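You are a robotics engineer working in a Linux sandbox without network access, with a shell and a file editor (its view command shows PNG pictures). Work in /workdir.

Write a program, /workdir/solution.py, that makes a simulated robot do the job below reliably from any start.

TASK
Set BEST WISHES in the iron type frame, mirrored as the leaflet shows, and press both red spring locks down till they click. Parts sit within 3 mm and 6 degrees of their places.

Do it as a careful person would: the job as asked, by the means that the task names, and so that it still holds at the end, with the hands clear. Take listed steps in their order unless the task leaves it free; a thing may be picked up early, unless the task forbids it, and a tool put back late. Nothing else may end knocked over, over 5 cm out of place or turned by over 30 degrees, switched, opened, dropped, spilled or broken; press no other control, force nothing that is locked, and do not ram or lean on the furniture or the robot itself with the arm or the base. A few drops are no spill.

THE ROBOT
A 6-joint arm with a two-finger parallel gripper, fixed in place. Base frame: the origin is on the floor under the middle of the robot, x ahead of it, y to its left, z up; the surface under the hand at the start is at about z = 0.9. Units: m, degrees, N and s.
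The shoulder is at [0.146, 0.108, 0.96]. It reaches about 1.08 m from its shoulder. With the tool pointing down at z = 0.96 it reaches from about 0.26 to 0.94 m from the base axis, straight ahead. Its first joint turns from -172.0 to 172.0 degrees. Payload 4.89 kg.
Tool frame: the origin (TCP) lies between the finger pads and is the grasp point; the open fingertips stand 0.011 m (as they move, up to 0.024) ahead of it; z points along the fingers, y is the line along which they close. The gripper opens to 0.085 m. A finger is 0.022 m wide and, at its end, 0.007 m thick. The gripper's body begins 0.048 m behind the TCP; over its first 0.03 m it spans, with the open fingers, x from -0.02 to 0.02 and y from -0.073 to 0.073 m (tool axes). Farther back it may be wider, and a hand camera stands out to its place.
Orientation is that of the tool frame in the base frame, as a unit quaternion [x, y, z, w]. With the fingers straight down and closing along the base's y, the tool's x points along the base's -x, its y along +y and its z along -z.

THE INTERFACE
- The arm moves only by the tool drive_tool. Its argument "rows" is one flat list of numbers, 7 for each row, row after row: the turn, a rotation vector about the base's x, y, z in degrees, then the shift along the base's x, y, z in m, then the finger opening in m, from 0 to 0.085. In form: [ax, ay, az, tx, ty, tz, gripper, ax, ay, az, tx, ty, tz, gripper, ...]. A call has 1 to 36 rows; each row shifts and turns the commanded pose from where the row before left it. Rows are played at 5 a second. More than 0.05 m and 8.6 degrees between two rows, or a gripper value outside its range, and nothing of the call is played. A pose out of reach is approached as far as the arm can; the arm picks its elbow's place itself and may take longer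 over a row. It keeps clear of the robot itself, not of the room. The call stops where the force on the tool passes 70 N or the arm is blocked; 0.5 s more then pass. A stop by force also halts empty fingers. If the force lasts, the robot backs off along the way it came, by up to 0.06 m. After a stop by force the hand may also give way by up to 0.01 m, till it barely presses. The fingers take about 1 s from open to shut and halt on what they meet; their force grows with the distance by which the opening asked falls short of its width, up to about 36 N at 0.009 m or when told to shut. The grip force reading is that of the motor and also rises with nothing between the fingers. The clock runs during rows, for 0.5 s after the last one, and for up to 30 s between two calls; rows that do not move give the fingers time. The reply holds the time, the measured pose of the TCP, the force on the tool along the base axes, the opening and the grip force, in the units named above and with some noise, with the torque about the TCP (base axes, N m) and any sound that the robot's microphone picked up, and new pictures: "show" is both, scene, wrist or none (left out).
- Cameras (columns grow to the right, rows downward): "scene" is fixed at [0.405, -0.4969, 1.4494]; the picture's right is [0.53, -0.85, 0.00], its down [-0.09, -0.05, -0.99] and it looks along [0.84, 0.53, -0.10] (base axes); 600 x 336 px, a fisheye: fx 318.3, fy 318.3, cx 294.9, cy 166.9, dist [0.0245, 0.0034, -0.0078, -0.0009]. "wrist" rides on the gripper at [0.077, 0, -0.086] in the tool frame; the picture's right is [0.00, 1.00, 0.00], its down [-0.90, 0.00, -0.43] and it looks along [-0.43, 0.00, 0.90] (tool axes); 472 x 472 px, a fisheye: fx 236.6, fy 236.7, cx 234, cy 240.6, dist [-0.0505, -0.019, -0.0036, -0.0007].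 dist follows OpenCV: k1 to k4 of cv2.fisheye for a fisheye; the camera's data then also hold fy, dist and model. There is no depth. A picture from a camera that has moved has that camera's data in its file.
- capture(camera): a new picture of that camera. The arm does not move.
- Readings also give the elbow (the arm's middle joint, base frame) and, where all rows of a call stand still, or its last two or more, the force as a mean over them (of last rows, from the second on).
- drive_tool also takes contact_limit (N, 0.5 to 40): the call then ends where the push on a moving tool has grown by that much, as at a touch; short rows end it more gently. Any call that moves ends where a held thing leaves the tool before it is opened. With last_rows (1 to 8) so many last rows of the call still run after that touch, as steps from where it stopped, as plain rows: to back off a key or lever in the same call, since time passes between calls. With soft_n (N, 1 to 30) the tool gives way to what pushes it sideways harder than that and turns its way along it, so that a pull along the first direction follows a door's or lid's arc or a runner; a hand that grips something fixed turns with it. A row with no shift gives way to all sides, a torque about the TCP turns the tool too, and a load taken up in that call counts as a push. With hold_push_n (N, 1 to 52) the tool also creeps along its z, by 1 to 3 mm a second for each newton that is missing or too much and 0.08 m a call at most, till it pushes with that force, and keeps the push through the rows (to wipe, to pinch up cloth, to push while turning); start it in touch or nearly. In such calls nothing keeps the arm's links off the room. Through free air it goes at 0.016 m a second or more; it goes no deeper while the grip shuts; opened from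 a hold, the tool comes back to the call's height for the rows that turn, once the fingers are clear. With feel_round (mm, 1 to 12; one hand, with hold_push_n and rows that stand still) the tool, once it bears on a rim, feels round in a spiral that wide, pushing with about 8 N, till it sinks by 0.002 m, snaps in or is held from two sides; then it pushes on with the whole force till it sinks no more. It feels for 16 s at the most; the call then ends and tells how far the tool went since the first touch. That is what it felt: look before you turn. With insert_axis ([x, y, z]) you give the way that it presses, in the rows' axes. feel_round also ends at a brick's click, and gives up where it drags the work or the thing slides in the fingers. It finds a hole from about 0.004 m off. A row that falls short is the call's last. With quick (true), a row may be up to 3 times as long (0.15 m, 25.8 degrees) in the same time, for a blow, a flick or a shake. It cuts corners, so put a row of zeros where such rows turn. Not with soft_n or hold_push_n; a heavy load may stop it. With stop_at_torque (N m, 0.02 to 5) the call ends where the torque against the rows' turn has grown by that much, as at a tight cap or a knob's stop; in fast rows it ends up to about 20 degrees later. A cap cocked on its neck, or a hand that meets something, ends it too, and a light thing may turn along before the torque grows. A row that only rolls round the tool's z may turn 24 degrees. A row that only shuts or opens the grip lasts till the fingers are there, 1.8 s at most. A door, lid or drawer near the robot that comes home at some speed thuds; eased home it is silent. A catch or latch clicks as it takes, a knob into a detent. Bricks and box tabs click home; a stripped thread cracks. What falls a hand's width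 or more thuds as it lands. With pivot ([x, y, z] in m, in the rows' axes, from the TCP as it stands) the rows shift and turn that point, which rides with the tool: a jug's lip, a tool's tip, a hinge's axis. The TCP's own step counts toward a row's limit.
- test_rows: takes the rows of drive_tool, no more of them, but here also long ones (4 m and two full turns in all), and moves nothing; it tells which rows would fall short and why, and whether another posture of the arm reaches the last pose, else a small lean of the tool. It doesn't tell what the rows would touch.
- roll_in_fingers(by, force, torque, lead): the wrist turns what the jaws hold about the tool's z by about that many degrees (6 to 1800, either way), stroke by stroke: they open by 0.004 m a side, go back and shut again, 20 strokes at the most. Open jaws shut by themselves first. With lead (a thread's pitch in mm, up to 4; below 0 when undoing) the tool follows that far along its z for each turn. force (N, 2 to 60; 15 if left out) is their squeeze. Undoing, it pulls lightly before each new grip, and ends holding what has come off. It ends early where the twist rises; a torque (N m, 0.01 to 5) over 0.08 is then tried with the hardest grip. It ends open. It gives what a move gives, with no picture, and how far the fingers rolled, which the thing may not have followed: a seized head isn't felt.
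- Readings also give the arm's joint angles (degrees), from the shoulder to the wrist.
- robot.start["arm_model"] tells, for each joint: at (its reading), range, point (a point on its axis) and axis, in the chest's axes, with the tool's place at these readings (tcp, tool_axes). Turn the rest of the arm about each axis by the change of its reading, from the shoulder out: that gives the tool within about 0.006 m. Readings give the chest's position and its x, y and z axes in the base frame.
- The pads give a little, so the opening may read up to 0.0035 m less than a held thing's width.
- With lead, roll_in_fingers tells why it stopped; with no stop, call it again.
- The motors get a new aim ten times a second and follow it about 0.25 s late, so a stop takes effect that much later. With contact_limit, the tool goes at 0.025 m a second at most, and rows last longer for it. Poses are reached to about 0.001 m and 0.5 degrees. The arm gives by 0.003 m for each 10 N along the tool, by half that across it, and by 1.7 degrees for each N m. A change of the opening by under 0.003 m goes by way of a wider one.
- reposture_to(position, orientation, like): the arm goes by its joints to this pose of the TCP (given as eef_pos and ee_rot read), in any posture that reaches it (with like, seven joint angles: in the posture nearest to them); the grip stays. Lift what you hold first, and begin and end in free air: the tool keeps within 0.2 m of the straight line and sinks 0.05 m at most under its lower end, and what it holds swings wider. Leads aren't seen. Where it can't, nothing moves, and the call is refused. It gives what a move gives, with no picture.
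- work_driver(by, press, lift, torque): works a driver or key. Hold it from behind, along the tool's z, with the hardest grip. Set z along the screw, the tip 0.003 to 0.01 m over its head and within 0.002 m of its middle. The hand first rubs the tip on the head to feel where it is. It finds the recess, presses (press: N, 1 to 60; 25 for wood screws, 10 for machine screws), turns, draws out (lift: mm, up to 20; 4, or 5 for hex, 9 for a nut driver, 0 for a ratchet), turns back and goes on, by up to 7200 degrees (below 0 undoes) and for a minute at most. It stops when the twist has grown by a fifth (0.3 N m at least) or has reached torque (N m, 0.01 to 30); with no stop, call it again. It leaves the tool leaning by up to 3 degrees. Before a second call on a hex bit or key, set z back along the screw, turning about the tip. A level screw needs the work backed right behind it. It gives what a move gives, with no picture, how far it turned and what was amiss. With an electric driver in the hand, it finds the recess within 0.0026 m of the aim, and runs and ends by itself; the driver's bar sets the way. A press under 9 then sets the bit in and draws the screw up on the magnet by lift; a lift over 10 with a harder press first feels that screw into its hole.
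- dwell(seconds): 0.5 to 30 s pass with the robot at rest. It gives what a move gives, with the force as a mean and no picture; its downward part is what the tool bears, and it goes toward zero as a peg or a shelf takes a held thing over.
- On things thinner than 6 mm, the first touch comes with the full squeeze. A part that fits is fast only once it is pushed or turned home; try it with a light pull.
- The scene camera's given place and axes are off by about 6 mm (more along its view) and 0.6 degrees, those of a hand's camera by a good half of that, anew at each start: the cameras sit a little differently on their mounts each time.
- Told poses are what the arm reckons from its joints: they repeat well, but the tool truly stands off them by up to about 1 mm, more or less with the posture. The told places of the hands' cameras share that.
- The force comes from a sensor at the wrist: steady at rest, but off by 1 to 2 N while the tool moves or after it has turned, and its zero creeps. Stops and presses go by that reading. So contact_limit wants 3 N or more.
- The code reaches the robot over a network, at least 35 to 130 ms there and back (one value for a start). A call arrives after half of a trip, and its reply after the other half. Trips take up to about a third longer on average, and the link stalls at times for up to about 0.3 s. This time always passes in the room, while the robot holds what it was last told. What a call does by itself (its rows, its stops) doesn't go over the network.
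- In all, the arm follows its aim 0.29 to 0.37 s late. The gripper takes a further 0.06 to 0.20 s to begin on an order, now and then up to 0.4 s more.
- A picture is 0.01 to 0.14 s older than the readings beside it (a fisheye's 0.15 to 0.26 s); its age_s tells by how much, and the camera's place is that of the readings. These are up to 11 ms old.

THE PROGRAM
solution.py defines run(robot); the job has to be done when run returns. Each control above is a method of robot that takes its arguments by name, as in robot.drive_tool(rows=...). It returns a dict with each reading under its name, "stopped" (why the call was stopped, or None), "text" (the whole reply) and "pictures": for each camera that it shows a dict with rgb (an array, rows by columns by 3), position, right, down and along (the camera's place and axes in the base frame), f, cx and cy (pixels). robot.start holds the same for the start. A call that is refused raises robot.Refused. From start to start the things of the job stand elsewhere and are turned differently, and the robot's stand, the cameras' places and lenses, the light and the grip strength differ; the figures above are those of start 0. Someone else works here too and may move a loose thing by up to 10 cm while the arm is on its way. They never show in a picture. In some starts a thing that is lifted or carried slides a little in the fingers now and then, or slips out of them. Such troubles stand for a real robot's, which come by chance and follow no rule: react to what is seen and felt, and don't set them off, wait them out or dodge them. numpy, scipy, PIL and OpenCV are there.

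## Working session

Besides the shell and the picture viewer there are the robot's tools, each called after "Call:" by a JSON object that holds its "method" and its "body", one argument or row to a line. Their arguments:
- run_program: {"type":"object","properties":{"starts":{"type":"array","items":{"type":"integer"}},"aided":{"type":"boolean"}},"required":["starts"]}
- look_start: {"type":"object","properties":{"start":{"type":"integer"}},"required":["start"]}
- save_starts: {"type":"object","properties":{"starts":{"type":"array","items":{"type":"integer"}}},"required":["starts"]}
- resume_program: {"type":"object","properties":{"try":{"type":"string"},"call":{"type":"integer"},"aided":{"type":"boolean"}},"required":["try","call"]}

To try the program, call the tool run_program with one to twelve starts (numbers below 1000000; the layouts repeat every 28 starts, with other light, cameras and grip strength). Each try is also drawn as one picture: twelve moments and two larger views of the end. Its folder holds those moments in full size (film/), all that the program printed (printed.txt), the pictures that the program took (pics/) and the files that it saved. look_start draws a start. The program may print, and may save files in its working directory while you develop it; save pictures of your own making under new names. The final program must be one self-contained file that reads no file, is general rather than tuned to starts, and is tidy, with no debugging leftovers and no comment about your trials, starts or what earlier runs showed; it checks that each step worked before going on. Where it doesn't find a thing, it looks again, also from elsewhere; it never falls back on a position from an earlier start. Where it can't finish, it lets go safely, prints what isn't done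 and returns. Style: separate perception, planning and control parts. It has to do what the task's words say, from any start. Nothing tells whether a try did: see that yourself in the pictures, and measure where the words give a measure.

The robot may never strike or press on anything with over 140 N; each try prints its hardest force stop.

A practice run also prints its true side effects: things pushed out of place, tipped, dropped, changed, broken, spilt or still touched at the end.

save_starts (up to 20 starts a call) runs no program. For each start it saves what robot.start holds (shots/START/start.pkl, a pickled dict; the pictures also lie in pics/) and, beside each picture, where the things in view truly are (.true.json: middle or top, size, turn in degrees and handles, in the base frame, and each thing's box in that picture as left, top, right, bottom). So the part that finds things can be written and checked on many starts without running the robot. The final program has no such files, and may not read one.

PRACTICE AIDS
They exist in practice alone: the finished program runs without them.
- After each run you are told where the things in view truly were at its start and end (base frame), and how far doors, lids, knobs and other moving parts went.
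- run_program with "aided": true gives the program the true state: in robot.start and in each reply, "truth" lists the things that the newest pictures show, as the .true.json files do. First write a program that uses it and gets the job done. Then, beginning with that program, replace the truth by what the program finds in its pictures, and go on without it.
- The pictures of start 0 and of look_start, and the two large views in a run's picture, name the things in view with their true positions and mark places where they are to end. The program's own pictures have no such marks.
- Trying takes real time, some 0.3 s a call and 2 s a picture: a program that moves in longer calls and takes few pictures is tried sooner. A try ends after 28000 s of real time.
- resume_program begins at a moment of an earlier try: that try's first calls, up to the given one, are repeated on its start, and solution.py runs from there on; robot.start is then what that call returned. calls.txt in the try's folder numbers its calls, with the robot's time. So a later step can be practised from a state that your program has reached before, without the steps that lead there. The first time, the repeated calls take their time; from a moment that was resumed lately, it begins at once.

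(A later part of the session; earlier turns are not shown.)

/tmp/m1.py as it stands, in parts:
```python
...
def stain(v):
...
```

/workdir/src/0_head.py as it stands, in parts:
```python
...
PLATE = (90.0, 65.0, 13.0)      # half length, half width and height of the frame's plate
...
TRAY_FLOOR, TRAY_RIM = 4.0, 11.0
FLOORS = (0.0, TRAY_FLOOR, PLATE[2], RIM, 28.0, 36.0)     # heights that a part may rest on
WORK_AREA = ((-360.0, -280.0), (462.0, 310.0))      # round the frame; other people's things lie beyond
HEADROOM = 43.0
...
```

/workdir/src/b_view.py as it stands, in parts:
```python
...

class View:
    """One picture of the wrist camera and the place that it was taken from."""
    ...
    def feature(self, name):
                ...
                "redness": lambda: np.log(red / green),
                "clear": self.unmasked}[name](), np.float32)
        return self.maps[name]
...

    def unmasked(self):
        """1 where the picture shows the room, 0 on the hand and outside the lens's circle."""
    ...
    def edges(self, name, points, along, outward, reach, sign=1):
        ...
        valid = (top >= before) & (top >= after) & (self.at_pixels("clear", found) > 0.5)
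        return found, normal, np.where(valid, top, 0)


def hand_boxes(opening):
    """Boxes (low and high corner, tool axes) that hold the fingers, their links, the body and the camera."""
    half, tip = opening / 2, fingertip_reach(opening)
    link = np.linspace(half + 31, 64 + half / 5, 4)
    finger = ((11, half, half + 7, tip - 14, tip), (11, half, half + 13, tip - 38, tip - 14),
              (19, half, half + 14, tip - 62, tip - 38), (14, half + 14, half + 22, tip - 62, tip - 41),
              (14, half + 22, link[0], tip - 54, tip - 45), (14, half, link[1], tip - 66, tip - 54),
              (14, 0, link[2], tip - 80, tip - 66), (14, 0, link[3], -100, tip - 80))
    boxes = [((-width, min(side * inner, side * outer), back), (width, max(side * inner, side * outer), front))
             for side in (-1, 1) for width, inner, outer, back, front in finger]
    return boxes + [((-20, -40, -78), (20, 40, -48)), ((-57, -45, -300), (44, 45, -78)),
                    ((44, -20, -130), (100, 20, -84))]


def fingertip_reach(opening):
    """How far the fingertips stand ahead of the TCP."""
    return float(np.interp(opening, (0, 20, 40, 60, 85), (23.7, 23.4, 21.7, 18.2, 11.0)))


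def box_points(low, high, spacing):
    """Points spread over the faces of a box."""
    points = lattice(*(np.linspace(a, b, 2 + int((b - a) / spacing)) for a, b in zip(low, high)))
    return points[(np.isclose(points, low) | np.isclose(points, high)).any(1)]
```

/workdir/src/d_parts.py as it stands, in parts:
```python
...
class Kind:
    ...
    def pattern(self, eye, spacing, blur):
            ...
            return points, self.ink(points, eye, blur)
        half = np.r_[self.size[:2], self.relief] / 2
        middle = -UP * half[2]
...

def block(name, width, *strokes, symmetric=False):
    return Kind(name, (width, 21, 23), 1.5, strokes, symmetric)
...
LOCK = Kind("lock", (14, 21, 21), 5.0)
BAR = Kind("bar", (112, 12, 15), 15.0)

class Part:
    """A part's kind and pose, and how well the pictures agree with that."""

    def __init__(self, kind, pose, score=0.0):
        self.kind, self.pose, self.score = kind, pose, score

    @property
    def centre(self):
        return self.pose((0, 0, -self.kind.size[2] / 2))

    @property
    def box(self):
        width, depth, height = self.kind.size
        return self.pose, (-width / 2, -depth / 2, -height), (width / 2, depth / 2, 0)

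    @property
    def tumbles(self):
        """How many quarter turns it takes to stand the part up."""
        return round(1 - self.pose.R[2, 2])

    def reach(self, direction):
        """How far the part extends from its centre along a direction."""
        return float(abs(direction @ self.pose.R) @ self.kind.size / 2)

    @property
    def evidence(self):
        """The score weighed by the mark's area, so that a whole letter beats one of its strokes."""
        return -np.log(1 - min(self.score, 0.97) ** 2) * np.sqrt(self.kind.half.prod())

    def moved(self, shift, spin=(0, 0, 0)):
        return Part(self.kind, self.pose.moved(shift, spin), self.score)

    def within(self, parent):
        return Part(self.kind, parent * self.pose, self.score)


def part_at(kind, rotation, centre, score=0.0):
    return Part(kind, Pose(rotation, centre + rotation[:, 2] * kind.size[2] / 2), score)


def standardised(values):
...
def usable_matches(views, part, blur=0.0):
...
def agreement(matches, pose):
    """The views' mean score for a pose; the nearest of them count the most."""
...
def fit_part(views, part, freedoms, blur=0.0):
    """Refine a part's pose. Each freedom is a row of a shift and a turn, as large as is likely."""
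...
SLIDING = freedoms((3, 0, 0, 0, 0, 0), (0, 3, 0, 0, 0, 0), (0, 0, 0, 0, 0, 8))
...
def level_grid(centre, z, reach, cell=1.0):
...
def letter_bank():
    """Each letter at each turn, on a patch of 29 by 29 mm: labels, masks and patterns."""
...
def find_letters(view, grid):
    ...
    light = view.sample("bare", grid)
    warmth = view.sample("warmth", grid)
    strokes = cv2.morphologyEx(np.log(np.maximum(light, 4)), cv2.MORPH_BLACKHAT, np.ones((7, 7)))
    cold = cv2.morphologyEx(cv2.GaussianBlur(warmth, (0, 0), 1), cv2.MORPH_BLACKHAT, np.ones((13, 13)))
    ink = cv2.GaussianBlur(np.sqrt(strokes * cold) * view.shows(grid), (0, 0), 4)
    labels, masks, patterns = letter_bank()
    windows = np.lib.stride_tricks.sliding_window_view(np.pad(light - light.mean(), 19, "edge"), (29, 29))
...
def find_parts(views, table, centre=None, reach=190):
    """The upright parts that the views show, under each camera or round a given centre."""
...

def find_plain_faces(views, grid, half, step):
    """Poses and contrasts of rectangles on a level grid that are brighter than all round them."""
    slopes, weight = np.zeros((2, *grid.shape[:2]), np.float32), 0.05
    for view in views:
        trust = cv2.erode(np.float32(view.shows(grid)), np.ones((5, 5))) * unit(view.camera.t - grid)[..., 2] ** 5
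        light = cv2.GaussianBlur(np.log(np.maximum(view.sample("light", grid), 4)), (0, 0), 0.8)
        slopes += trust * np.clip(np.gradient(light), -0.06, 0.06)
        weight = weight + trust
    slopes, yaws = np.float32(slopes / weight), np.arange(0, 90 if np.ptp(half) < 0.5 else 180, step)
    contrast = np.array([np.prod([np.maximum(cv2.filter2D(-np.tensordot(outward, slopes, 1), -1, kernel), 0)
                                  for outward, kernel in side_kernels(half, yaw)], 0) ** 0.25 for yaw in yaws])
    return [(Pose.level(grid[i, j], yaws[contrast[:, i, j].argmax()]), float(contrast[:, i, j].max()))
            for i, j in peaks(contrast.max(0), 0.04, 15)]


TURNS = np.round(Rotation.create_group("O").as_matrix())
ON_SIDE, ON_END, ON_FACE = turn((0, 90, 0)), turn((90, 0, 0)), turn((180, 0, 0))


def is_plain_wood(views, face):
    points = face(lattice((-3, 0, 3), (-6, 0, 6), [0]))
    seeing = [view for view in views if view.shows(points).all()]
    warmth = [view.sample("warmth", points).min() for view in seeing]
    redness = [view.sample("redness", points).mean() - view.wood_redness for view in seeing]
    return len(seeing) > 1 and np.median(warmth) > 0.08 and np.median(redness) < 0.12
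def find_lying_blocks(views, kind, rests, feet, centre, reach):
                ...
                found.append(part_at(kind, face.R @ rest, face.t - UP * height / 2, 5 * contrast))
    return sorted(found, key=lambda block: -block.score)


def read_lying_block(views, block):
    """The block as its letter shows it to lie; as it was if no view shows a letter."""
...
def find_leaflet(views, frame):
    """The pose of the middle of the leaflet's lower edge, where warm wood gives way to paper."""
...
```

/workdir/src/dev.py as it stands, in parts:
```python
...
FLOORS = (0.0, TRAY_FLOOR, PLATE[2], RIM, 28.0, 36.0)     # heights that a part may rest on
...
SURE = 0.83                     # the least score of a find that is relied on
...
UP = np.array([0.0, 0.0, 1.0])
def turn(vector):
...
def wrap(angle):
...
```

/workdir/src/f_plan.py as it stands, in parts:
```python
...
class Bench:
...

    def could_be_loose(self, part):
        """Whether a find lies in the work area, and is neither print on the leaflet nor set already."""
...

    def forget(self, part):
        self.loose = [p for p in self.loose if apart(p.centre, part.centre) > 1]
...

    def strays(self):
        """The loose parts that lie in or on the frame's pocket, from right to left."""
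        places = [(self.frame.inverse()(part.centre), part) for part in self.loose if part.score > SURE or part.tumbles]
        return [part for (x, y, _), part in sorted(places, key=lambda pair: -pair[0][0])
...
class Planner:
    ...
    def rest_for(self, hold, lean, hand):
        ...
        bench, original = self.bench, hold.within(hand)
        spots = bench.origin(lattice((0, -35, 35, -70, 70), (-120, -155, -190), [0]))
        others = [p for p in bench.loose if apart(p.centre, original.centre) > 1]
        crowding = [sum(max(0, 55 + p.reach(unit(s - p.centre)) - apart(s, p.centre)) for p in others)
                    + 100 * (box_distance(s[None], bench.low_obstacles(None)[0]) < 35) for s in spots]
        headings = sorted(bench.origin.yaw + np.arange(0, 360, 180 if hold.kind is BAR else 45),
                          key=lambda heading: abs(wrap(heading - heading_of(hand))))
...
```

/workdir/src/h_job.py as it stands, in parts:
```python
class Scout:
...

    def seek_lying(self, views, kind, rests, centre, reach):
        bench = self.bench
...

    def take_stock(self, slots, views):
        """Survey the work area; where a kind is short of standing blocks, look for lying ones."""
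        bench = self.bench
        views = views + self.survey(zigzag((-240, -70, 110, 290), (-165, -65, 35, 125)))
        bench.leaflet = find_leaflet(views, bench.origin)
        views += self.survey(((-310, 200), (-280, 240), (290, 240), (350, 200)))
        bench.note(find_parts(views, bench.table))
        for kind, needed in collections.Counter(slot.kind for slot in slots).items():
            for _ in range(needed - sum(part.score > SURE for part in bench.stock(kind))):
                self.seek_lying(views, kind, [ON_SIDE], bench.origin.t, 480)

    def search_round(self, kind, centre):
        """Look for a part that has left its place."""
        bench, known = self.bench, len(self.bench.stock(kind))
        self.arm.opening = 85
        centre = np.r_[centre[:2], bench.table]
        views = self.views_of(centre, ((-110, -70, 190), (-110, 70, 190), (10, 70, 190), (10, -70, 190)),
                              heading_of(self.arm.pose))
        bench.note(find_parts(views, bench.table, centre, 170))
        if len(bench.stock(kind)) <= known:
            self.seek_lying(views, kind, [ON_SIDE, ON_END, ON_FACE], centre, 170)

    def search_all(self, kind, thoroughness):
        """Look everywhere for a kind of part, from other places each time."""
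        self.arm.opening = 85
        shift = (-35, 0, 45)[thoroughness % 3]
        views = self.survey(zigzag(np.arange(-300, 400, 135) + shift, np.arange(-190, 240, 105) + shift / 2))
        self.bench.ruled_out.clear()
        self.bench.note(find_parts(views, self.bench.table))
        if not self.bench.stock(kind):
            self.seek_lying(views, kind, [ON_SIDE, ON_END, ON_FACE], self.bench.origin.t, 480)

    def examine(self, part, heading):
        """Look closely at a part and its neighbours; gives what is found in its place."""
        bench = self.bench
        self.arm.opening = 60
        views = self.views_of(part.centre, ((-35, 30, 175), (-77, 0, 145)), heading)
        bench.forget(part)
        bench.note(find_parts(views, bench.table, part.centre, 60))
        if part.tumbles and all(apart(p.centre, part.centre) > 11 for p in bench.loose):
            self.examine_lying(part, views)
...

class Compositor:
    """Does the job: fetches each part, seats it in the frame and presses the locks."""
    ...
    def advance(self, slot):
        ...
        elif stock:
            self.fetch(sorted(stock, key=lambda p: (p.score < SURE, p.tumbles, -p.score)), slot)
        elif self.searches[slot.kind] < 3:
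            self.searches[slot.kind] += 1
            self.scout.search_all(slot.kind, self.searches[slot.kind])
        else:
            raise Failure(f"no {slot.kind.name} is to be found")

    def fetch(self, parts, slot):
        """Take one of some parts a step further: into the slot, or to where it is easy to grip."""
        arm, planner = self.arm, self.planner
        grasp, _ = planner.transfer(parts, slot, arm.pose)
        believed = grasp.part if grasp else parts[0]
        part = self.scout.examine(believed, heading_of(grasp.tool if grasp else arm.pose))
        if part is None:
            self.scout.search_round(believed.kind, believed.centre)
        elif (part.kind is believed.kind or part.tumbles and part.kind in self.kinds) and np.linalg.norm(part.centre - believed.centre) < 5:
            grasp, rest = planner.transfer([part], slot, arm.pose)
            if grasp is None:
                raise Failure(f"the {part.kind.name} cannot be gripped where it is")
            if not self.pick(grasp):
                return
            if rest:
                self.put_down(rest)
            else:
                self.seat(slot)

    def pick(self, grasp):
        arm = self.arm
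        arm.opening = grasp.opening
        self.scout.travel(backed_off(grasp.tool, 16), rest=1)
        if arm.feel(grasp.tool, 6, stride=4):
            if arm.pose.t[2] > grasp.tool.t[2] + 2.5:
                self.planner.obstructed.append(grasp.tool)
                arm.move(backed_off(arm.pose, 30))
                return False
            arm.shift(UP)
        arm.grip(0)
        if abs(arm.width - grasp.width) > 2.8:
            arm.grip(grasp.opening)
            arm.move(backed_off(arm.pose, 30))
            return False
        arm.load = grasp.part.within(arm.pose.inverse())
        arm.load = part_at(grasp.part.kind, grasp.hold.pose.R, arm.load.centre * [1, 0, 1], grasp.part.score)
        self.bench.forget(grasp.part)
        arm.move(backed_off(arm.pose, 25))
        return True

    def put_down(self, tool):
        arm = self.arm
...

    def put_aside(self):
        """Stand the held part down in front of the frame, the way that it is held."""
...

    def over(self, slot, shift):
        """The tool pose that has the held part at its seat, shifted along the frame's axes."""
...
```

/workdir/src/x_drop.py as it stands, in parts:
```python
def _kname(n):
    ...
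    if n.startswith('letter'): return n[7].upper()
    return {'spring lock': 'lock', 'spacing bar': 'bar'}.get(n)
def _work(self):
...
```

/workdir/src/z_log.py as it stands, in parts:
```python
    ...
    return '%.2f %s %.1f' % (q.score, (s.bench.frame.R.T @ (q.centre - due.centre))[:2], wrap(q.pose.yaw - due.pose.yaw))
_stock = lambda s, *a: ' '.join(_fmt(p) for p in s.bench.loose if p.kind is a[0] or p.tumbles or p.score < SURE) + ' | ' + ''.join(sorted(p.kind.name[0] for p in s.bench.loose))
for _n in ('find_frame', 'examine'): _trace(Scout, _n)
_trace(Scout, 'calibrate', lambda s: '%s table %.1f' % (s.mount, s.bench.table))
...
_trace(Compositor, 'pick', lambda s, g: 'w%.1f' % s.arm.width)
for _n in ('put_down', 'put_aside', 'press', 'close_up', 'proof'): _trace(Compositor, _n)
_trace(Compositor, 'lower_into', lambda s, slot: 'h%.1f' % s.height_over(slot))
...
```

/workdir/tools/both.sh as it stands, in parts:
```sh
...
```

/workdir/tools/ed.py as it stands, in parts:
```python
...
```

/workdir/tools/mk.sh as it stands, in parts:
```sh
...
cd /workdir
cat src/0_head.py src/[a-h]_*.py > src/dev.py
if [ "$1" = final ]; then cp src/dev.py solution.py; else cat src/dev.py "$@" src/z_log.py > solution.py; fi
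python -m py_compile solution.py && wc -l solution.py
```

```bash
cd /workdir; cat > /tmp/m2.py <<'E'
import sys; sys.path.insert(0,'tools')
from drops import *
import dev
np.set_printoptions(precision=0)
old=dev.find_plain_faces
def make(K,P,CL):
  def f(views, grid, half, step):
    tot=np.zeros((3,2,*grid.shape[:2]),np.float32); wt=np.zeros((3,*grid.shape[:2]),np.float32)
    for view in views:
        sight=unit(view.camera.t-grid); trust=cv2.erode(np.float32(view.shows(grid)),np.ones((5,5)))*sight[...,2]**P
        side=np.moveaxis(sight[...,:2],2,0); side=K*side/np.maximum(np.linalg.norm(side,axis=0),.3)
        w=trust*np.concatenate([side,np.ones_like(trust)[None]])
        light=cv2.GaussianBlur(np.log(np.maximum(view.sample("light",grid),4)),(0,0),.8)
        tot+=w[:,None]*np.clip(np.gradient(light),-CL,CL); wt+=w
    yaws=np.arange(0,90 if np.ptp(half)<.5 else 180,step)
    def drop(o):
        e=np.float32([*o,1]); return -np.tensordot(o,np.tensordot(e,tot,1),1)/(np.tensordot(e,wt,1)+.05)
    contrast=np.array([np.prod([np.maximum(cv2.filter2D(drop(o),-1,k),0) for o,k in side_kernels(half,yaw)],0)**.25 for yaw in yaws])
    return [(Pose.level(grid[i,j],yaws[contrast[:,i,j].argmax()]),float(contrast[:,i,j].max())) for i,j in peaks(contrast.max(0),.015,15)]
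  return f
def extra():
    D,C=captures('runs/017_start12'); 
    for a,z,n0,n1,p in ((127,135,420,432,(74.7,-178.6,10.5)),(438,446,446,458,(72.6,-200.5,11.5))):
        _,b,_,_,st=state('runs/017_start12',n1); c=b.origin(p); _,b,_,_,st=state('runs/017_start12',a+2); b.loose=[q for q in b.loose if apart(q.centre,c)>15]
        V=lambda a,z:[View(r,st['mount'],b.screens) for r in C if a<r['call']<=z]
        yield dict(run='start12',call=z,kind=KINDS['S'],c=c,tilt=90,b=b,far=V(a,z),near=V(n0,n1))
for k,d in enumerate(itertools.chain(extra(),(d for d in drops() if d['kind'].lettered and d['tilt']))):
    if k%2!=int(sys.argv[1]): continue
    b=d['b']; out=[]
    for var in (make(0,5,.06),make(.9,3,.06),make(.9,3,.09)):
      dev.find_plain_faces=var
      for views,reach in ((d['far'],120),(d['near'],40)):
        F=[q for q in find_lying_blocks(views,d['kind'],[ON_SIDE,ON_END,ON_FACE],b.table+np.array([0,4]),d['c'],reach) if b.could_be_loose(q) and b.is_borne(q) and all(apart(q.centre,p.centre)>14 for p in b.loose)]
        t=[q.score for q in F if np.linalg.norm(q.centre-d['c'])<3.5]; f=[q.score for q in F if apart(q.centre,d['c'])>14]; w=[q.score for q in F if apart(q.centre,d['c'])<14 and np.linalg.norm(q.centre-d['c'])>3.5]
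        out.append('%2.0f/%2.0f/%2.0f'%tuple(100*max(x,default=0) for x in (t,w,f)))
      out.append('|')
    print(d['run'],'%3d'%d['call'],d['kind'].name,'%3d'%d['tilt'],*out,flush=True)
E
time tools/both.sh /tmp/m2.py | sort
```

```text
start12 135 S  90 15/15/12 23/15/ 0 | 23/17/14 26/14/ 0 | 32/22/21 35/18/ 0 |
start12 446 S  90 28/21/21 23/16/ 0 | 31/24/19 26/13/ 0 | 42/29/27 35/18/ 8 |
start16 170 W  90 28/23/11 29/22/ 8 | 31/27/11 30/20/ 0 | 42/35/14 39/26/ 0 |
start16 202 I  44 20/20/13 13/13/12 | 24/23/17 11/13/15 | 31/30/19 14/19/18 |
start16 233 S  90 36/28/12 37/30/11 | 39/34/15 39/29/ 9 | 57/46/19 55/39/12 |
start16 266 *  90 26/21/13 28/22/ 8 | 29/24/14 28/18/ 8 | 37/29/17 37/23/10 |
start16 297 E  90 37/26/13 15/16/ 0 | 39/31/13  9/11/ 8 | 54/39/16 12/14/10 |
start16 329 E  90 23/26/13 27/25/ 8 | 24/28/12 23/26/14 | 31/36/16 29/33/19 |
start16 360 O  90 30/23/11 28/22/13 | 31/26/11 30/19/16 | 45/35/13 42/24/22 |
start17 112 W  68  0/20/ 9  0/21/ 8 |  0/27/ 9  0/18/ 9 |  0/36/11  0/25/12 |
start17 206 I  90 36/24/15 38/26/10 | 38/29/14 39/21/13 | 54/39/20 55/28/18 |
start17 237 S  90 34/25/11 37/29/ 0 | 37/27/12 38/25/11 | 55/37/16 55/33/13 |
start17 268 H  90  0/20/13  0/17/ 0 |  0/27/16  0/18/10 |  0/36/21  0/22/11 |
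start17 299 B  90 28/21/18 30/25/ 0 | 32/23/15 32/21/12 | 45/31/16 45/29/16 |
start19 117 W  90 28/23/13 29/22/ 8 | 31/ 0/ 9 30/18/ 0 | 45/35/ 9 42/24/ 9 |
start19 179 I  90 30/ 9/18 29/22/12 | 32/ 0/19 31/18/13 | 45/ 9/26 43/24/18 |
start19 210 L  90 35/13/12 37/16/ 8 | 37/16/13 39/13/10 | 52/19/16 54/17/12 |
start19 242 *  90 31/24/13 30/19/ 8 | 37/28/11 32/20/ 0 | 53/37/13 43/23/ 8 |
start19 273 O  90 33/17/15 30/17/11 | 35/16/13 31/14/10 | 49/20/17 44/19/13 |
start19 304 T  90 36/29/12 35/ 0/15 | 38/ 0/13 36/27/12 | 54/ 0/16 50/35/16 |
start19 336 B  90 40/30/12 39/33/11 | 41/32/12 40/26/12 | 60/44/15 60/37/14 |
real	2m9.201s
user	4m13.536s
sys	0m1.332s
```

```bash
cd /workdir; cat > /tmp/e5.py <<'E'
import sys; sys.path.insert(0,'tools')
from ed import *
sub('b_view.py','''                "clear": self.unmasked}''','''                "stain": self.stain,
                "blush": lambda: cv2.GaussianBlur(
                    np.clip(self.feature("redness") - self.wood_redness - 0.08, 0, 0.3), (0, 0), 2),
                "clear": self.unmasked}''')
sub('b_view.py','''    def unmasked(self):''','''    def stain(self):
        """How near each pixel is to small, dark and cold marks, such as ink makes on wood."""
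        ink = inkiness(self.feature("bare"), self.feature("warmth"), 9) * self.feature("clear")
        return cv2.GaussianBlur(cv2.dilate(np.minimum(ink, 0.6), np.ones((5, 5))), (0, 0), 2)

    def unmasked(self):''')
sub('b_view.py','''class View:''','''def inkiness(light, warmth, size):
    """How much darker and colder than its surroundings each cell of a picture is."""
    dark = cv2.morphologyEx(np.log(np.maximum(light, 4)), cv2.MORPH_BLACKHAT, np.ones((size, size)))
    cold = cv2.morphologyEx(cv2.GaussianBlur(warmth, (0, 0), 1), cv2.MORPH_BLACKHAT, np.ones((13, 13)))
    return np.sqrt(dark * cold)


class View:''')
between('d_parts.py','''    warmth = view.sample("warmth", grid)
    strokes''','    labels, masks, patterns = letter_bank()','''    ink = cv2.GaussianBlur(inkiness(light, view.sample("warmth", grid), 7) * view.shows(grid), (0, 0), 4)
''')
between('d_parts.py','''        half = np.r_[self.size[:2], self.relief] / 2''','def block(','''        middle = -UP * self.relief / 2
        sideways = unit(np.cross(eye - middle, (1, 0.01, 0)))
        axes = np.array([np.cross(sideways, unit(eye - middle)), sideways, unit(eye - middle)])

        def outline(*depths):
            corners = (lattice(*zip(-self.size[:2] / 2, self.size[:2] / 2), np.negative(depths)) - middle) @ axes.T
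            return ConvexHull(corners[:, :2] / (1 - corners[:, 2:] / np.linalg.norm(eye - middle)))

        def outside(hull):
            return (flat @ hull.equations[:, :2].T + hull.equations[:, 2]).max(1)

        red = outline(0, self.relief)
        flat = lattice(*(np.arange(a - 3, b + 3, spacing) for a, b in zip(red.min_bound, red.max_bound)))
        flat = flat[outside(red) < 3]
        distance = outside(red)
        if eye[2] < -self.relief > -self.size[2]:
            distance = np.maximum(distance, -outside(outline(self.relief, self.size[2])))
        return middle + flat @ axes[:2], 0.5 - 0.5 * np.tanh(0.85 * distance / blur)


''')
between('d_parts.py','class Part:','def part_at','''class Part:
    """A part's kind and pose, and how well the pictures agree with that."""

    def __init__(self, kind, pose, score=0.0):
        self.kind, self.pose, self.score = kind, pose, score

    @property
    def size(self):
        return self.kind.size

    @property
    def centre(self):
        return self.pose((0, 0, -self.size[2] / 2))

    @property
    def box(self):
        width, depth, height = self.size
        return self.pose, (-width / 2, -depth / 2, -height), (width / 2, depth / 2, 0)

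    @property
    def tumbles(self):
        """How many quarter turns it takes to stand the part up."""
        return round(1 - self.pose.R[2, 2])

    def reach(self, direction):
        """How far the part extends from its centre along a direction."""
        return float(abs(direction @ self.pose.R) @ self.size / 2)

    @property
    def evidence(self):
        """The score weighed by the mark's area, so that a whole letter beats one of its strokes."""
        return -np.log(1 - min(self.score, 0.97) ** 2) * np.sqrt(self.kind.half.prod())

    def moved(self, shift, spin=(0, 0, 0)):
        return type(self)(self.kind, self.pose.moved(shift, spin), self.score)

    def within(self, parent):
        return type(self)(self.kind, parent * self.pose, self.score)


class Propped(Part):
    """A part that rests at a slant. All that is known of it is a level box that holds it."""

    HEIGHT = 23.0
    tumbles = 3

    @property
    def size(self):
        return np.array([max(self.kind.size[0], 42), 42, self.HEIGHT])


''')
between('d_parts.py','def find_plain_faces','TURNS =','''def find_plain_faces(views, grid, half, step):
    """Poses and contrasts of rectangles on a level grid that are brighter than all round them.

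    For each side, those views count the most that look at the shaded wall under it."""
    slopes, weights = 0, 0
    for view in views:
        sight = np.float32(np.moveaxis(unit(view.camera.t - grid), 2, 0))
        trust = cv2.erode(np.float32(view.shows(grid)), np.ones((5, 5))) * sight[2] ** 3
        weight = trust * np.r_[0.9 * sight[:2] / np.maximum(np.hypot(*sight[:2]), 0.3), np.ones_like(sight[2:])]
        light = cv2.GaussianBlur(np.log(np.maximum(view.sample("light", grid), 4)), (0, 0), 0.8)
        slopes, weights = slopes + weight[:, None] * np.clip(np.gradient(light), -0.09, 0.09), weights + weight

    def fall(outward, kernel):
        blend = np.float32([*outward, 1])
        slope = np.tensordot(np.outer(blend, outward), slopes) / (np.tensordot(blend, weights, 1) + 0.05)
        return np.maximum(cv2.filter2D(-slope, -1, kernel), 0)

    yaws = np.arange(0, 90 if np.ptp(half) < 0.5 else 180, step)
    contrast = np.array([np.prod([fall(*side) for side in side_kernels(half, yaw)], 0) ** 0.25 for yaw in yaws])
    return [(Pose.level(grid[i, j], yaws[contrast[:, i, j].argmax()]), float(contrast[:, i, j].max()))
            for i, j in peaks(contrast.max(0), 0.055, 15)]


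''')
sub('d_parts.py','''turn((180, 0, 0))
''','''turn((180, 0, 0))
RESTS = (ON_SIDE, ON_END, ON_FACE)
''')
sub('d_parts.py','''    return sorted(found, key=lambda block: -block.score)

''','''    return found


def find_marks(views, kind, table, centre, reach):
    """Places where the views agree on some ink, or on red, each with its strength."""
    layers = np.array([level_grid(centre, table + z, reach, 2) for z in range(3, 28, 4)])
    total, weight = 0, 0.1
    for view in views:
        trust = view.shows(layers) * unit(view.camera.t - layers)[..., 2] ** 3
        total, weight = total + trust * view.sample("stain" if kind.lettered else "blush", layers), weight + trust
    strength = total / weight
    blobs, count = ndimage.label(strength > (0.18 if kind.lettered else 0.09))
    return [(np.average(layers[blobs == k], 0, strength[blobs == k] ** 4), strength[blobs == k].max())
            for k in range(1, count + 1)]


def fit_lying_red(views, kind, feet, mark):
    """The way of lying flat that best explains the red round a point."""
    guesses = []
    rests, yaws = ([np.eye(3), ON_END], range(0, 180, 6)) if kind is BAR else (RESTS, range(0, 360, 20))
    for rest, yaw, foot in itertools.product(rests, yaws, feet):
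        rotation = turn(UP * yaw) @ rest
        centre = mark - rotation[:, 2] * (kind.size[2] - kind.relief) / 2
        guess = part_at(kind, rotation, np.r_[centre[:2], foot + abs(rest[2]) @ kind.size / 2])
        guess.score = agreement(usable_matches(views, guess, blur=2.5), guess.pose)
        guesses.append(guess)
    guesses.sort(key=lambda guess: -guess.score)
    for blur, count in ((2.5, 12), (1, 6), (0, 4), (0, 2)):
        guesses = sorted((fit_part(views, g, SLIDING, blur) for g in guesses[:count]), key=lambda g: -g.score)
    return guesses[0]


def find_fallen(views, kind, frame, centre, reach, rests, known):
    """Parts of a kind that lie flat or are propped up, away from known places; the likeliest first."""
    table = frame.t[2]
    feet = table + np.array(FLOORS[:6 if reach < 200 and apart(centre, frame.t) < 150 else 2])
    found = find_lying_blocks(views, kind, rests, feet, centre, reach) if kind.lettered else []
    for mark, strength in find_marks(views, kind, table, centre, reach):
        if known(mark):
            continue
        yaw = frame.yaw
        if not kind.lettered:
            flat = fit_lying_red(sorted(views, key=lambda v: apart(v.camera.t, mark))[:6], kind, feet, mark)
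            found += [flat] * (flat.score > SURE)
            mark, yaw = flat.centre, flat.pose.yaw if kind is BAR else yaw
        found.append(Propped(kind, Pose.level((*mark[:2], table + Propped.HEIGHT), yaw), min(strength, 0.5) / 2))
    return sorted((part for part in found if not known(part.centre)), key=lambda part: -part.score)

''')
E
python /tmp/e5.py; tools/mk.sh; cat > /tmp/m3.py <<'E'
import sys; sys.path.insert(0,'tools')
from drops import *
np.set_printoptions(precision=0)
for k,d in enumerate(d for d in drops() if d['tilt'] and (not d['kind'].lettered or d['call'] in (202,112,268,329))):
    if k%2!=int(sys.argv[1]): continue
    b=d['b']; out=[]; t0=time.time()
    known=lambda p: not b.could_be_loose(Part(LOCK,Pose(None,p))) or any(box_distance(p[None],q.box)<9 for q in b.loose)
    for views,reach in ((d['far'],120),(d['near'],60 if d['kind'] is BAR else 40)):
        F=find_fallen(views,d['kind'],b.frame,d['c'],reach,RESTS,known)
        out.append(' '.join('%s%.2f%s%s'%('~'*q.tumbles,q.score,q.centre-d['c'],'' if q.tumbles==3 else 'x%.0f z%.0f y%.0f'%(abs(q.pose.R[2,0]),bearing(q.pose.R[:,2]),q.pose.yaw)) for q in F[:2]).replace('  ',' ').ljust(64))
    print(d['run'],d['call'],d['kind'].name,d['tilt'],d['yaw'],*out,'%.0fs'%(time.time()-t0),flush=True)
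E
time tools/both.sh /tmp/m3.py | sort
```

```text
1773 solution.py
start16 108 lock 90.0 -135.0 ~0.89[-1. -1. 0.]x1 z50 y50 ~~~0.13[-1. -1. 1.]                  ~0.91[-1. -1. 0.]x1 z50 y50 ~~~0.13[-1. -1. 1.]                  4s
start16 139 lock 90.0 -133.0 ~0.84[-0. 0. 0.]x1 z-48 y-48 ~~~0.13[-0. 0. 1.]                  ~0.89[-0. 0. 0.]x1 z-49 y-49 ~~~0.14[-0. 0. 1.]                  3s
start16 202 I 44.0 -135.0 ~0.31[ 0. 0. -2.]x1 z45 y45 ~0.30[ 0. 0. -6.]x1 z45 y45          ~~~0.12[-7. -6. 1.]                                              5s
start16 329 E 90.0 46.0 ~0.36[-1. -2. -5.]x1 z45 y45 ~0.31[ 0. -1. -1.]x0 z-53 y38       ~0.33[-1. -2. -5.]x1 z45 y45 ~0.30[-4. -6. -1.]x1 z48 y48        12s
start16 77 bar 89.0 148.0 0.85[ 1. -1. -2.]x0 z0 y148 ~~~0.08[ 1. -1. -2.]                 ~~~0.08[ 0. -0. -2.]                                             9s
start17 112 W 68.0 -148.0 ~~0.36[ 4. 3. -4.]x0 z-60 y30 ~0.36[ 5. 2. -4.]x1 z30 y30        ~~~0.22[-10. -5. -8.]                                            3s
start17 143 lock 90.0 25.0 ~0.90[-1. 1. -0.]x0 z-65 y25 ~~~0.13[-1. 1. -3.]                 ~0.93[-1. 1. -0.]x0 z-65 y25 ~~~0.13[-1. 1. -3.]                 5s
start17 175 lock 90.0 -83.0 ~0.91[-2. -0. -0.]x0 z6 y96 ~~~0.13[-2. -0. -3.]                 ~0.94[-2. -1. -0.]x0 z8 y98 ~~~0.13[-2. -1. -3.]                 3s
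start17 268 H 90.0 39.0 ~~0.36[-6. -2. -5.]x0 z-53 y38 ~0.32[-6. -2. -2.]x0 z-53 y38     ~~~0.10[11. -7. -5.]                                             4s
start17 81 bar 90.0 -39.0 ~~~0.09[-1. -0. -3.]                                             ~~~0.09[-1. -0. -3.]                                             13s
start19 148 lock 66.0 -121.0 ~~~0.14[ 0. 2. -1.]                                              ~~~0.14[-0. 2. -1.]                                              6s
start19 85 lock 90.0 -79.0 ~0.89[0. 1. 1.]x1 z-80 y-80 ~~~0.13[0. 1. 1.]                    ~0.92[0. 2. 1.]x1 z-80 y-80 ~~~0.14[0. 2. 1.]                    3s
real	0m38.169s
user	1m9.894s
sys	0m0.828s
```

```bash
cd /workdir; cat > /tmp/e6.py <<'E'
import sys; sys.path.insert(0,'tools')
from ed import *
sub('0_head.py','(-360.0, -280.0)','(-360.0, -245.0)')
sub('d_parts.py','''        found.append(Propped(kind, Pose.level((*mark[:2], table + Propped.HEIGHT), yaw), min(strength, 0.5) / 2))
''','''        top = table + Propped.HEIGHT + 17 * on_plate(frame, mark)
        found.append(Propped(kind, Pose.level((*mark[:2], top), yaw), min(strength, 0.5) / 2))
''')
sub('d_parts.py','''    return sorted((part for part in found if not known(part.centre)), key=lambda part: -part.score)
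''','''    borne = [p for p in found if (p.centre[2] - p.reach(UP) > table + TRAY_RIM) == on_plate(frame, p.centre)]
    return sorted((part for part in borne if not known(part.centre)), key=lambda part: -part.score)
''')
sub('d_parts.py','''def find_fallen(''','''def on_plate(frame, point):
    return bool(np.all(abs(frame.inverse()(point))[:2] < PLATE[:2]))


def find_fallen(''')
between('f_plan.py','    def could_be_loose','    def forget','''    def could_be_loose(self, point):
        """Whether a find lies in the work area, and is neither print on the leaflet nor set already."""
        place = self.origin.inverse()(point)[:2]
        return (np.all((place > WORK_AREA[0]) & (place < WORK_AREA[1])) and self.tall_gap(point[None]) > 2
                and all(apart(point, self.frame(slot.centre)) > 6 for slot in self.seated))

    def accounts_for(self, point):
        """Whether whatever shows at a point needs no further look."""
        parts = [p for p in self.loose if p.is_certain] + [slot.within(self.frame) for slot in self.seated]
        return (not self.could_be_loose(point) or any(apart(point, place) < 12 for place in self.ruled_out)
                or any(box_distance(point[None], part.box) < 5 for part in parts))

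    def note(self, parts):
        """Take in new finds; they replace what was believed to be in their places, unless they are doubtful."""
        for part in (p for p in parts if self.could_be_loose(p.centre)):
            there = [p for p in self.loose if apart(p.centre, part.centre) < 11]
            if part.is_certain or not any(p.is_certain for p in there):
                self.loose = [part] + [p for p in self.loose if p not in there]

''')
sub('f_plan.py','''    def strays(self):''','''    def count(self, kind):
        return sum(part.is_certain for part in self.stock(kind))

    def strays(self):''')
sub('f_plan.py','if part.score > SURE or part.tumbles]','if part.is_certain]')
sub('d_parts.py','''    def reach(self, direction):''','''    @property
    def is_certain(self):
        """Whether the find can be relied on; a fallen part is only kept after a close look."""
        return self.score > SURE or self.tumbles > 0

    def reach(self, direction):''')
sub('f_plan.py','''        spots = bench.origin(lattice((0, -35, 35, -70, 70), (-120, -155, -190), [0]))
''','''        places = lattice((0, -35, 35, -70, 70), (-120, -152, -184), [0])
        spots = bench.origin(places)
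''')
sub('f_plan.py','''                    + 100 * (box_distance(s[None], bench.low_obstacles(None)[0]) < 35) for s in spots]
''','''                    + 100 * (box_distance(s[None], bench.low_obstacles(None)[0]) < 35) - y / 4
                    for s, (_, y, _) in zip(spots, places)]
''')
between('h_job.py','    def seek_lying','class Compositor','''    def take_stock(self, slots, views):
        """Survey the work area; where a kind is short of standing parts, look for fallen ones."""
        bench = self.bench
        views = views + self.survey(zigzag((-240, -70, 110, 290), (-165, -65, 35, 125)))
        bench.leaflet = find_leaflet(views, bench.origin)
        views += self.survey(((-310, 200), (-280, 240), (290, 240), (350, 200)))
        bench.note(find_parts(views, bench.table))
        for part in [part for part in bench.loose if not part.is_certain]:
            self.examine(part, heading_of(self.arm.pose))
        for kind, needed in collections.Counter(slot.kind for slot in slots).items():
            for _ in range(needed - len(bench.stock(kind))):
                self.seek_fallen(views, kind, bench.origin.t, 480, [ON_SIDE])

    def search(self, views, kind, centre, reach):
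        """Find one more part of a kind in some views, standing if possible."""
        bench, known = self.bench, self.bench.count(kind)
        finds = find_parts(views, bench.table, *((centre, reach) if reach < 200 else ()))
        bench.note(part for part in finds if part.is_certain or part.kind is kind)
        for part in [part for part in bench.stock(kind) if not part.is_certain]:
            self.examine(part, heading_of(self.arm.pose))
        if len(bench.stock(kind)) <= known:
            self.seek_fallen(views, kind, centre, reach, RESTS)

    def search_round(self, kind, centre):
        """Look for a part that has left its place."""
        self.arm.opening = 85
        centre = np.r_[centre[:2], self.bench.table]
        offsets = ((-110, -70, 190), (-110, 70, 190), (-20, 0, 200), (40, 70, 190), (40, -70, 190))
        self.search(self.views_of(centre, offsets, heading_of(self.arm.pose)), kind, centre, 170)

    def search_all(self, kind, attempt):
        """Look everywhere for a kind of part, from other places at each attempt."""
        self.arm.opening = 85
        shift = (0, 45, -35)[attempt % 3]
        views = self.survey(zigzag(np.arange(-300, 400, 135) + shift, np.arange(-190, 240, 105) + shift / 2))
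        if attempt:
            self.bench.ruled_out.clear()
        self.search(views, kind, self.bench.origin.t, 480)

    def seek_fallen(self, views, kind, centre, reach, rests):
        """Follow up the best signs of a fallen part, till one of the kind is found."""
        bench = self.bench
        leads = find_fallen(views, kind, bench.frame, centre, reach, rests, bench.accounts_for)
        for lead in itertools.islice((p for p in leads if not bench.accounts_for(p.centre)), 4):
            part = self.examine(lead, heading_of(self.arm.pose))
            if part and part.kind is kind:
                return

    def examine(self, part, heading):
        """Look closely at a part and its neighbours; gives what is found in its place."""
        bench = self.bench
        self.arm.opening = 60
        views = self.views_of(part.centre, ((-35, 30, 175), (-77, 0, 145)), heading)
        bench.forget(part)
        bench.note(find_parts(views, bench.table, part.centre, 60))
        near = [p for p in bench.loose if apart(p.centre, part.centre) < 11]
        if part.tumbles and not any(p.is_certain for p in near):
            return self.examine_fallen(part, views)
        return near[0] if near else None

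    def examine_fallen(self, lead, views):
        """Look at a fallen part from all four sides, to make sure of it and to see how it lies."""
        bench = self.bench
        self.arm.opening = 85
        swing = self.arm.kinematics.swing(lead.centre)
        for heading in sorted(headings_round(lead), key=lambda h: wrap(h - swing)):
            views = views + self.views_of(lead.centre, [(-125, 0, 130)], heading)
        reach = max(40, lead.size[0] / 2 + 10)
        found = find_fallen(views, lead.kind, bench.frame, lead.centre, reach, RESTS, bench.accounts_for)
        part = next((p for p in found if apart(p.centre, lead.centre) < 22), None)
        if part is None:
            bench.ruled_out.append(lead.centre)
            return None
        if part.kind.lettered and not isinstance(part, Propped):
            part = read_lying_block(views, part)
        bench.note([part])
        return part


''')
sub('h_job.py','''            self.searches[slot.kind] += 1
            self.scout.search_all(slot.kind, self.searches[slot.kind])
''','''            self.scout.search_all(slot.kind, self.searches[slot.kind])
            self.searches[slot.kind] += 1
''')
sub('h_job.py','(p.score < SURE, p.tumbles, -p.score)','(not p.is_certain, p.tumbles, -p.score)')
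between('h_job.py','    def fetch','    def put_down','''    def fetch(self, parts, slot):
        """Take one of some parts a step further: into the slot, or to where it is easy to grip."""
        arm, planner = self.arm, self.planner
        grasp, _ = planner.transfer(parts, slot, arm.pose)
        believed = grasp.part if grasp else parts[0]
        part = self.scout.examine(believed, heading_of(grasp.tool if grasp else arm.pose))
        if part is None and believed.is_certain:
            self.scout.search_round(believed.kind, believed.centre)
        if part is None or part.kind is not believed.kind or not part.tumbles and apart(part.centre, believed.centre) > 5:
            return
        grasp, rest = planner.transfer([part], slot, arm.pose)
        if grasp is None:
            raise Failure(f"the {part.kind.name} cannot be gripped where it is")
        if not self.pick(grasp):
            planner.obstructed.append(grasp.tool)
        elif part.kind is BAR and arm.width > BAR.size[1:].mean():
            self.roll_over()
        elif rest:
            self.put_down(rest)
        elif abs(arm.width - grasp.width) < 2.8:
            self.seat(slot)

    def pick(self, grasp):
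        """Close the fingers on a part and lift it; tells whether that has worked."""
        arm, part = self.arm, grasp.part
        arm.opening = grasp.opening
        self.scout.travel(backed_off(grasp.tool, 16), rest=1)
        if arm.feel(grasp.tool, 6, stride=4):
            if arm.pose.t[2] > grasp.tool.t[2] + 2.5:
                arm.move(backed_off(arm.pose, 30))
                return False
            arm.shift(UP)
        arm.grip(0)
        if min(part.kind.size) - 2.8 < arm.width < grasp.width + 3.8:
            offset = part.within(arm.pose.inverse()).centre - grasp.hold.centre
            arm.load = grasp.hold.moved(offset * [1, 0, 1])
            self.bench.forget(part)
        else:
            arm.grip(grasp.opening)
        arm.move(backed_off(arm.pose, 25))
        return arm.load is not None

''')
between('h_job.py','    def put_aside','    def over(','''    def spare_place(self):
        """The tool pose that stands the held part in front of the frame, the way that it is held."""
        arm = self.arm
        lean = np.degrees(np.arcsin(arm.pose.R[:, 2] @ towards(heading_of(arm.pose))))
        rest = self.planner.rest_for(arm.load, lean, arm.pose)
        if rest is None:
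            raise Failure("there is no room to put a part down")
        return rest

    def put_aside(self):
        self.put_down(self.spare_place())

    def roll_over(self):
        """Let a bar that lay on its side tip off the slanted fingers, so that it lands on another face."""
        arm, rest = self.arm, self.spare_place()
        middle, along = rest(arm.load.centre), arm.load.within(rest).pose.R[:, 0]
        roll = turn(along * ROLL * np.sign(along @ self.bench.origin.R[:, 0]))
        self.scout.travel(Pose(roll @ rest.R, middle + roll @ (rest.t - middle) + UP * DROP), rest=1)
        arm.lost = arm.load.within(arm.pose)
        arm.release(arm.width + 16)

''')
sub('z_log.py',"for _n in ('find_frame', 'examine'): _trace(Scout, _n)","for _n in ('find_frame', 'examine'): _trace(Scout, _n)")
sub('z_log.py',"'put_aside', 'press'","'put_aside', 'roll_over', 'press'")
sub('z_log.py',"p.score < SURE)","p.score < SURE) and 0 or ' '.join(_fmt(p) for p in s.bench.loose if p.tumbles or p.score < SURE)")
E
python /tmp/e6.py; cat > src/x_roll.py <<'E'

ROLL, DROP = 50, 20
def _work(self):
    global ROLL, DROP
    arm, bench, scout, pl = self.arm, self.bench, self.scout, self.planner
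    scout.take_stock(self.slots, scout.calibrate())
    for _ in range(8):
        near = [p for p in bench.loose if p.kind is not BAR and abs(bench.origin.inverse()(p.centre)[0]) < 110 and bench.origin.inverse()(p.centre)[1] < -70]
        if not near: break
        p = scout.examine(near[0], 0); g = p and pl.best_grasp(lifting_grasps(p, 0), arm.pose, 1)
        if g and self.pick(g):
            spot = max(bench.origin(lattice(range(-200, 300, 30), (110, 80, 40, 0), [0])), key=lambda s: min([apart(s, q.centre) for q in bench.loose] + [apart(s, bench.frame.t) - 90]))
            self.put_down(Pose(arm.pose.R, spot + arm.pose.t - arm.pose(arm.load.centre) + UP * 12))
    trials = [(50, 25), (50, 14), (40, 14), (40, 25), (58, 14), (58, 20), (50, 35), (35, 20)]; k = 0
    for _ in range(30):
        try:
            if arm.lost:
                lost, arm.lost = arm.lost, None; arm.shift(UP * 25); scout.search_round(lost.kind, lost.centre)
            p = scout.examine(bench.stock(BAR)[0], 0)
            T = [t for _, _, r in _LOG.log[-6:] for t in r.get('truth', []) if t['name'] == 'spacing bar']
            g, rest = pl.transfer([p], None, arm.pose)
            if not self.pick(g): continue
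            ROLL, DROP = trials[k % len(trials)] if arm.width > 13.5 else (50, 20); k += arm.width > 13.5
            _say('ROLL', round(arm.width), T and T[-1]['tilt'], ROLL, DROP); self.roll_over()
        except (Slip, Bump): pass
Compositor.work = _work
E
tools/mk.sh src/x_roll.py
```

```text
1842 solution.py
```

Call:
{"method": "run_program", "body": {
  "starts": [18],
  "aided": true
}}

```text
start 18: the program ran to its end; ended at 167 s after 97 calls; force stops 0; side effects: none; picture: runs/019_start18/film.png
truly, at the start (base frame, m): spacing bar middle [0.464, -0.102, 0.907], turned -22.0 degrees; diamond block middle [0.839, -0.04, 0.916], turned 60.0 degrees; letter t block middle [0.644, -0.275, 0.912], turned -162.0 degrees; letter s block middle [0.866, 0.011, 0.912], turned 5.0 degrees; letter e block middle [0.314, -0.326, 0.912], turned 53.0 degrees; letter b block middle [0.745, -0.177, 0.912], turned 3.0 degrees; diamond block middle [0.669, -0.226, 0.912], turned -11.0 degrees; letter s block middle [0.55, -0.019, 0.912], turned -3.0 degrees; letter e block middle [0.541, -0.234, 0.912], turned -164.0 degrees; letter h block middle [0.73, 0.138, 0.912], turned 139.0 degrees; letter s block middle [0.521, -0.081, 0.912], turned -67.0 degrees; letter i block middle [0.347, -0.289, 0.912], turned -46.0 degrees; letter w block middle [0.791, -0.059, 0.916], turned 102.0 degrees; spring lock middle [0.528, 0.017, 0.91], turned -145.0 degrees; spring lock middle [0.697, -0.199, 0.91], turned -140.0 degrees; iron type frame middle [0.612, -0.145, 0.911], turned -135.0 degrees
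truly, at the end (base frame, m): spacing bar middle [0.464, -0.102, 0.907], turned -22.0 degrees; diamond block middle [0.839, -0.04, 0.916], turned 60.0 degrees; letter t block middle [0.644, -0.275, 0.912], turned -162.0 degrees; letter s block middle [0.866, 0.011, 0.912], turned 5.0 degrees; letter e block middle [0.314, -0.326, 0.912], turned 53.0 degrees; letter b block middle [0.745, -0.177, 0.912], turned 3.0 degrees; diamond block middle [0.669, -0.226, 0.912], turned -11.0 degrees; letter s block middle [0.491, -0.42, 0.912], turned -1.0 degrees; letter e block middle [0.541, -0.234, 0.912], turned -164.0 degrees; letter h block middle [0.73, 0.138, 0.912], turned 139.0 degrees; letter s block middle [0.519, -0.091, 0.912], turned -66.0 degrees; letter i block middle [0.347, -0.289, 0.912], turned -46.0 degrees; letter w block middle [0.791, -0.059, 0.916], turned 102.0 degrees; spring lock middle [0.535, -0.335, 0.914], turned -145.0 degrees; spring lock middle [0.697, -0.199, 0.91], turned -140.0 degrees; letter o block middle [0.422, -0.267, 0.916], turned -141.0 degrees
Stopped: Slip()
Not done: set bar, set *, set T, set S, set E, set B, set *, set S, set E, set H, set S, set I, set W, set lock, set lock, click a lock, click a lock
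```

```bash
cd /workdir; grep -E "ROLL|take_stock|RAISED|left|examine bar" runs/019_*/trace.txt | sed 's/  */ /g' | cut -c1-110
```

```text
c60 t83 take_stock . . -> None | **BEEHILOSSSTWbll cpu30
c95 t164 ! None stopped in row 8: the held thing left the tool; th [174. -44.4 79.7]
c95 t164 put_down [279.8 -0.2 36.9] RAISED Slip()
```

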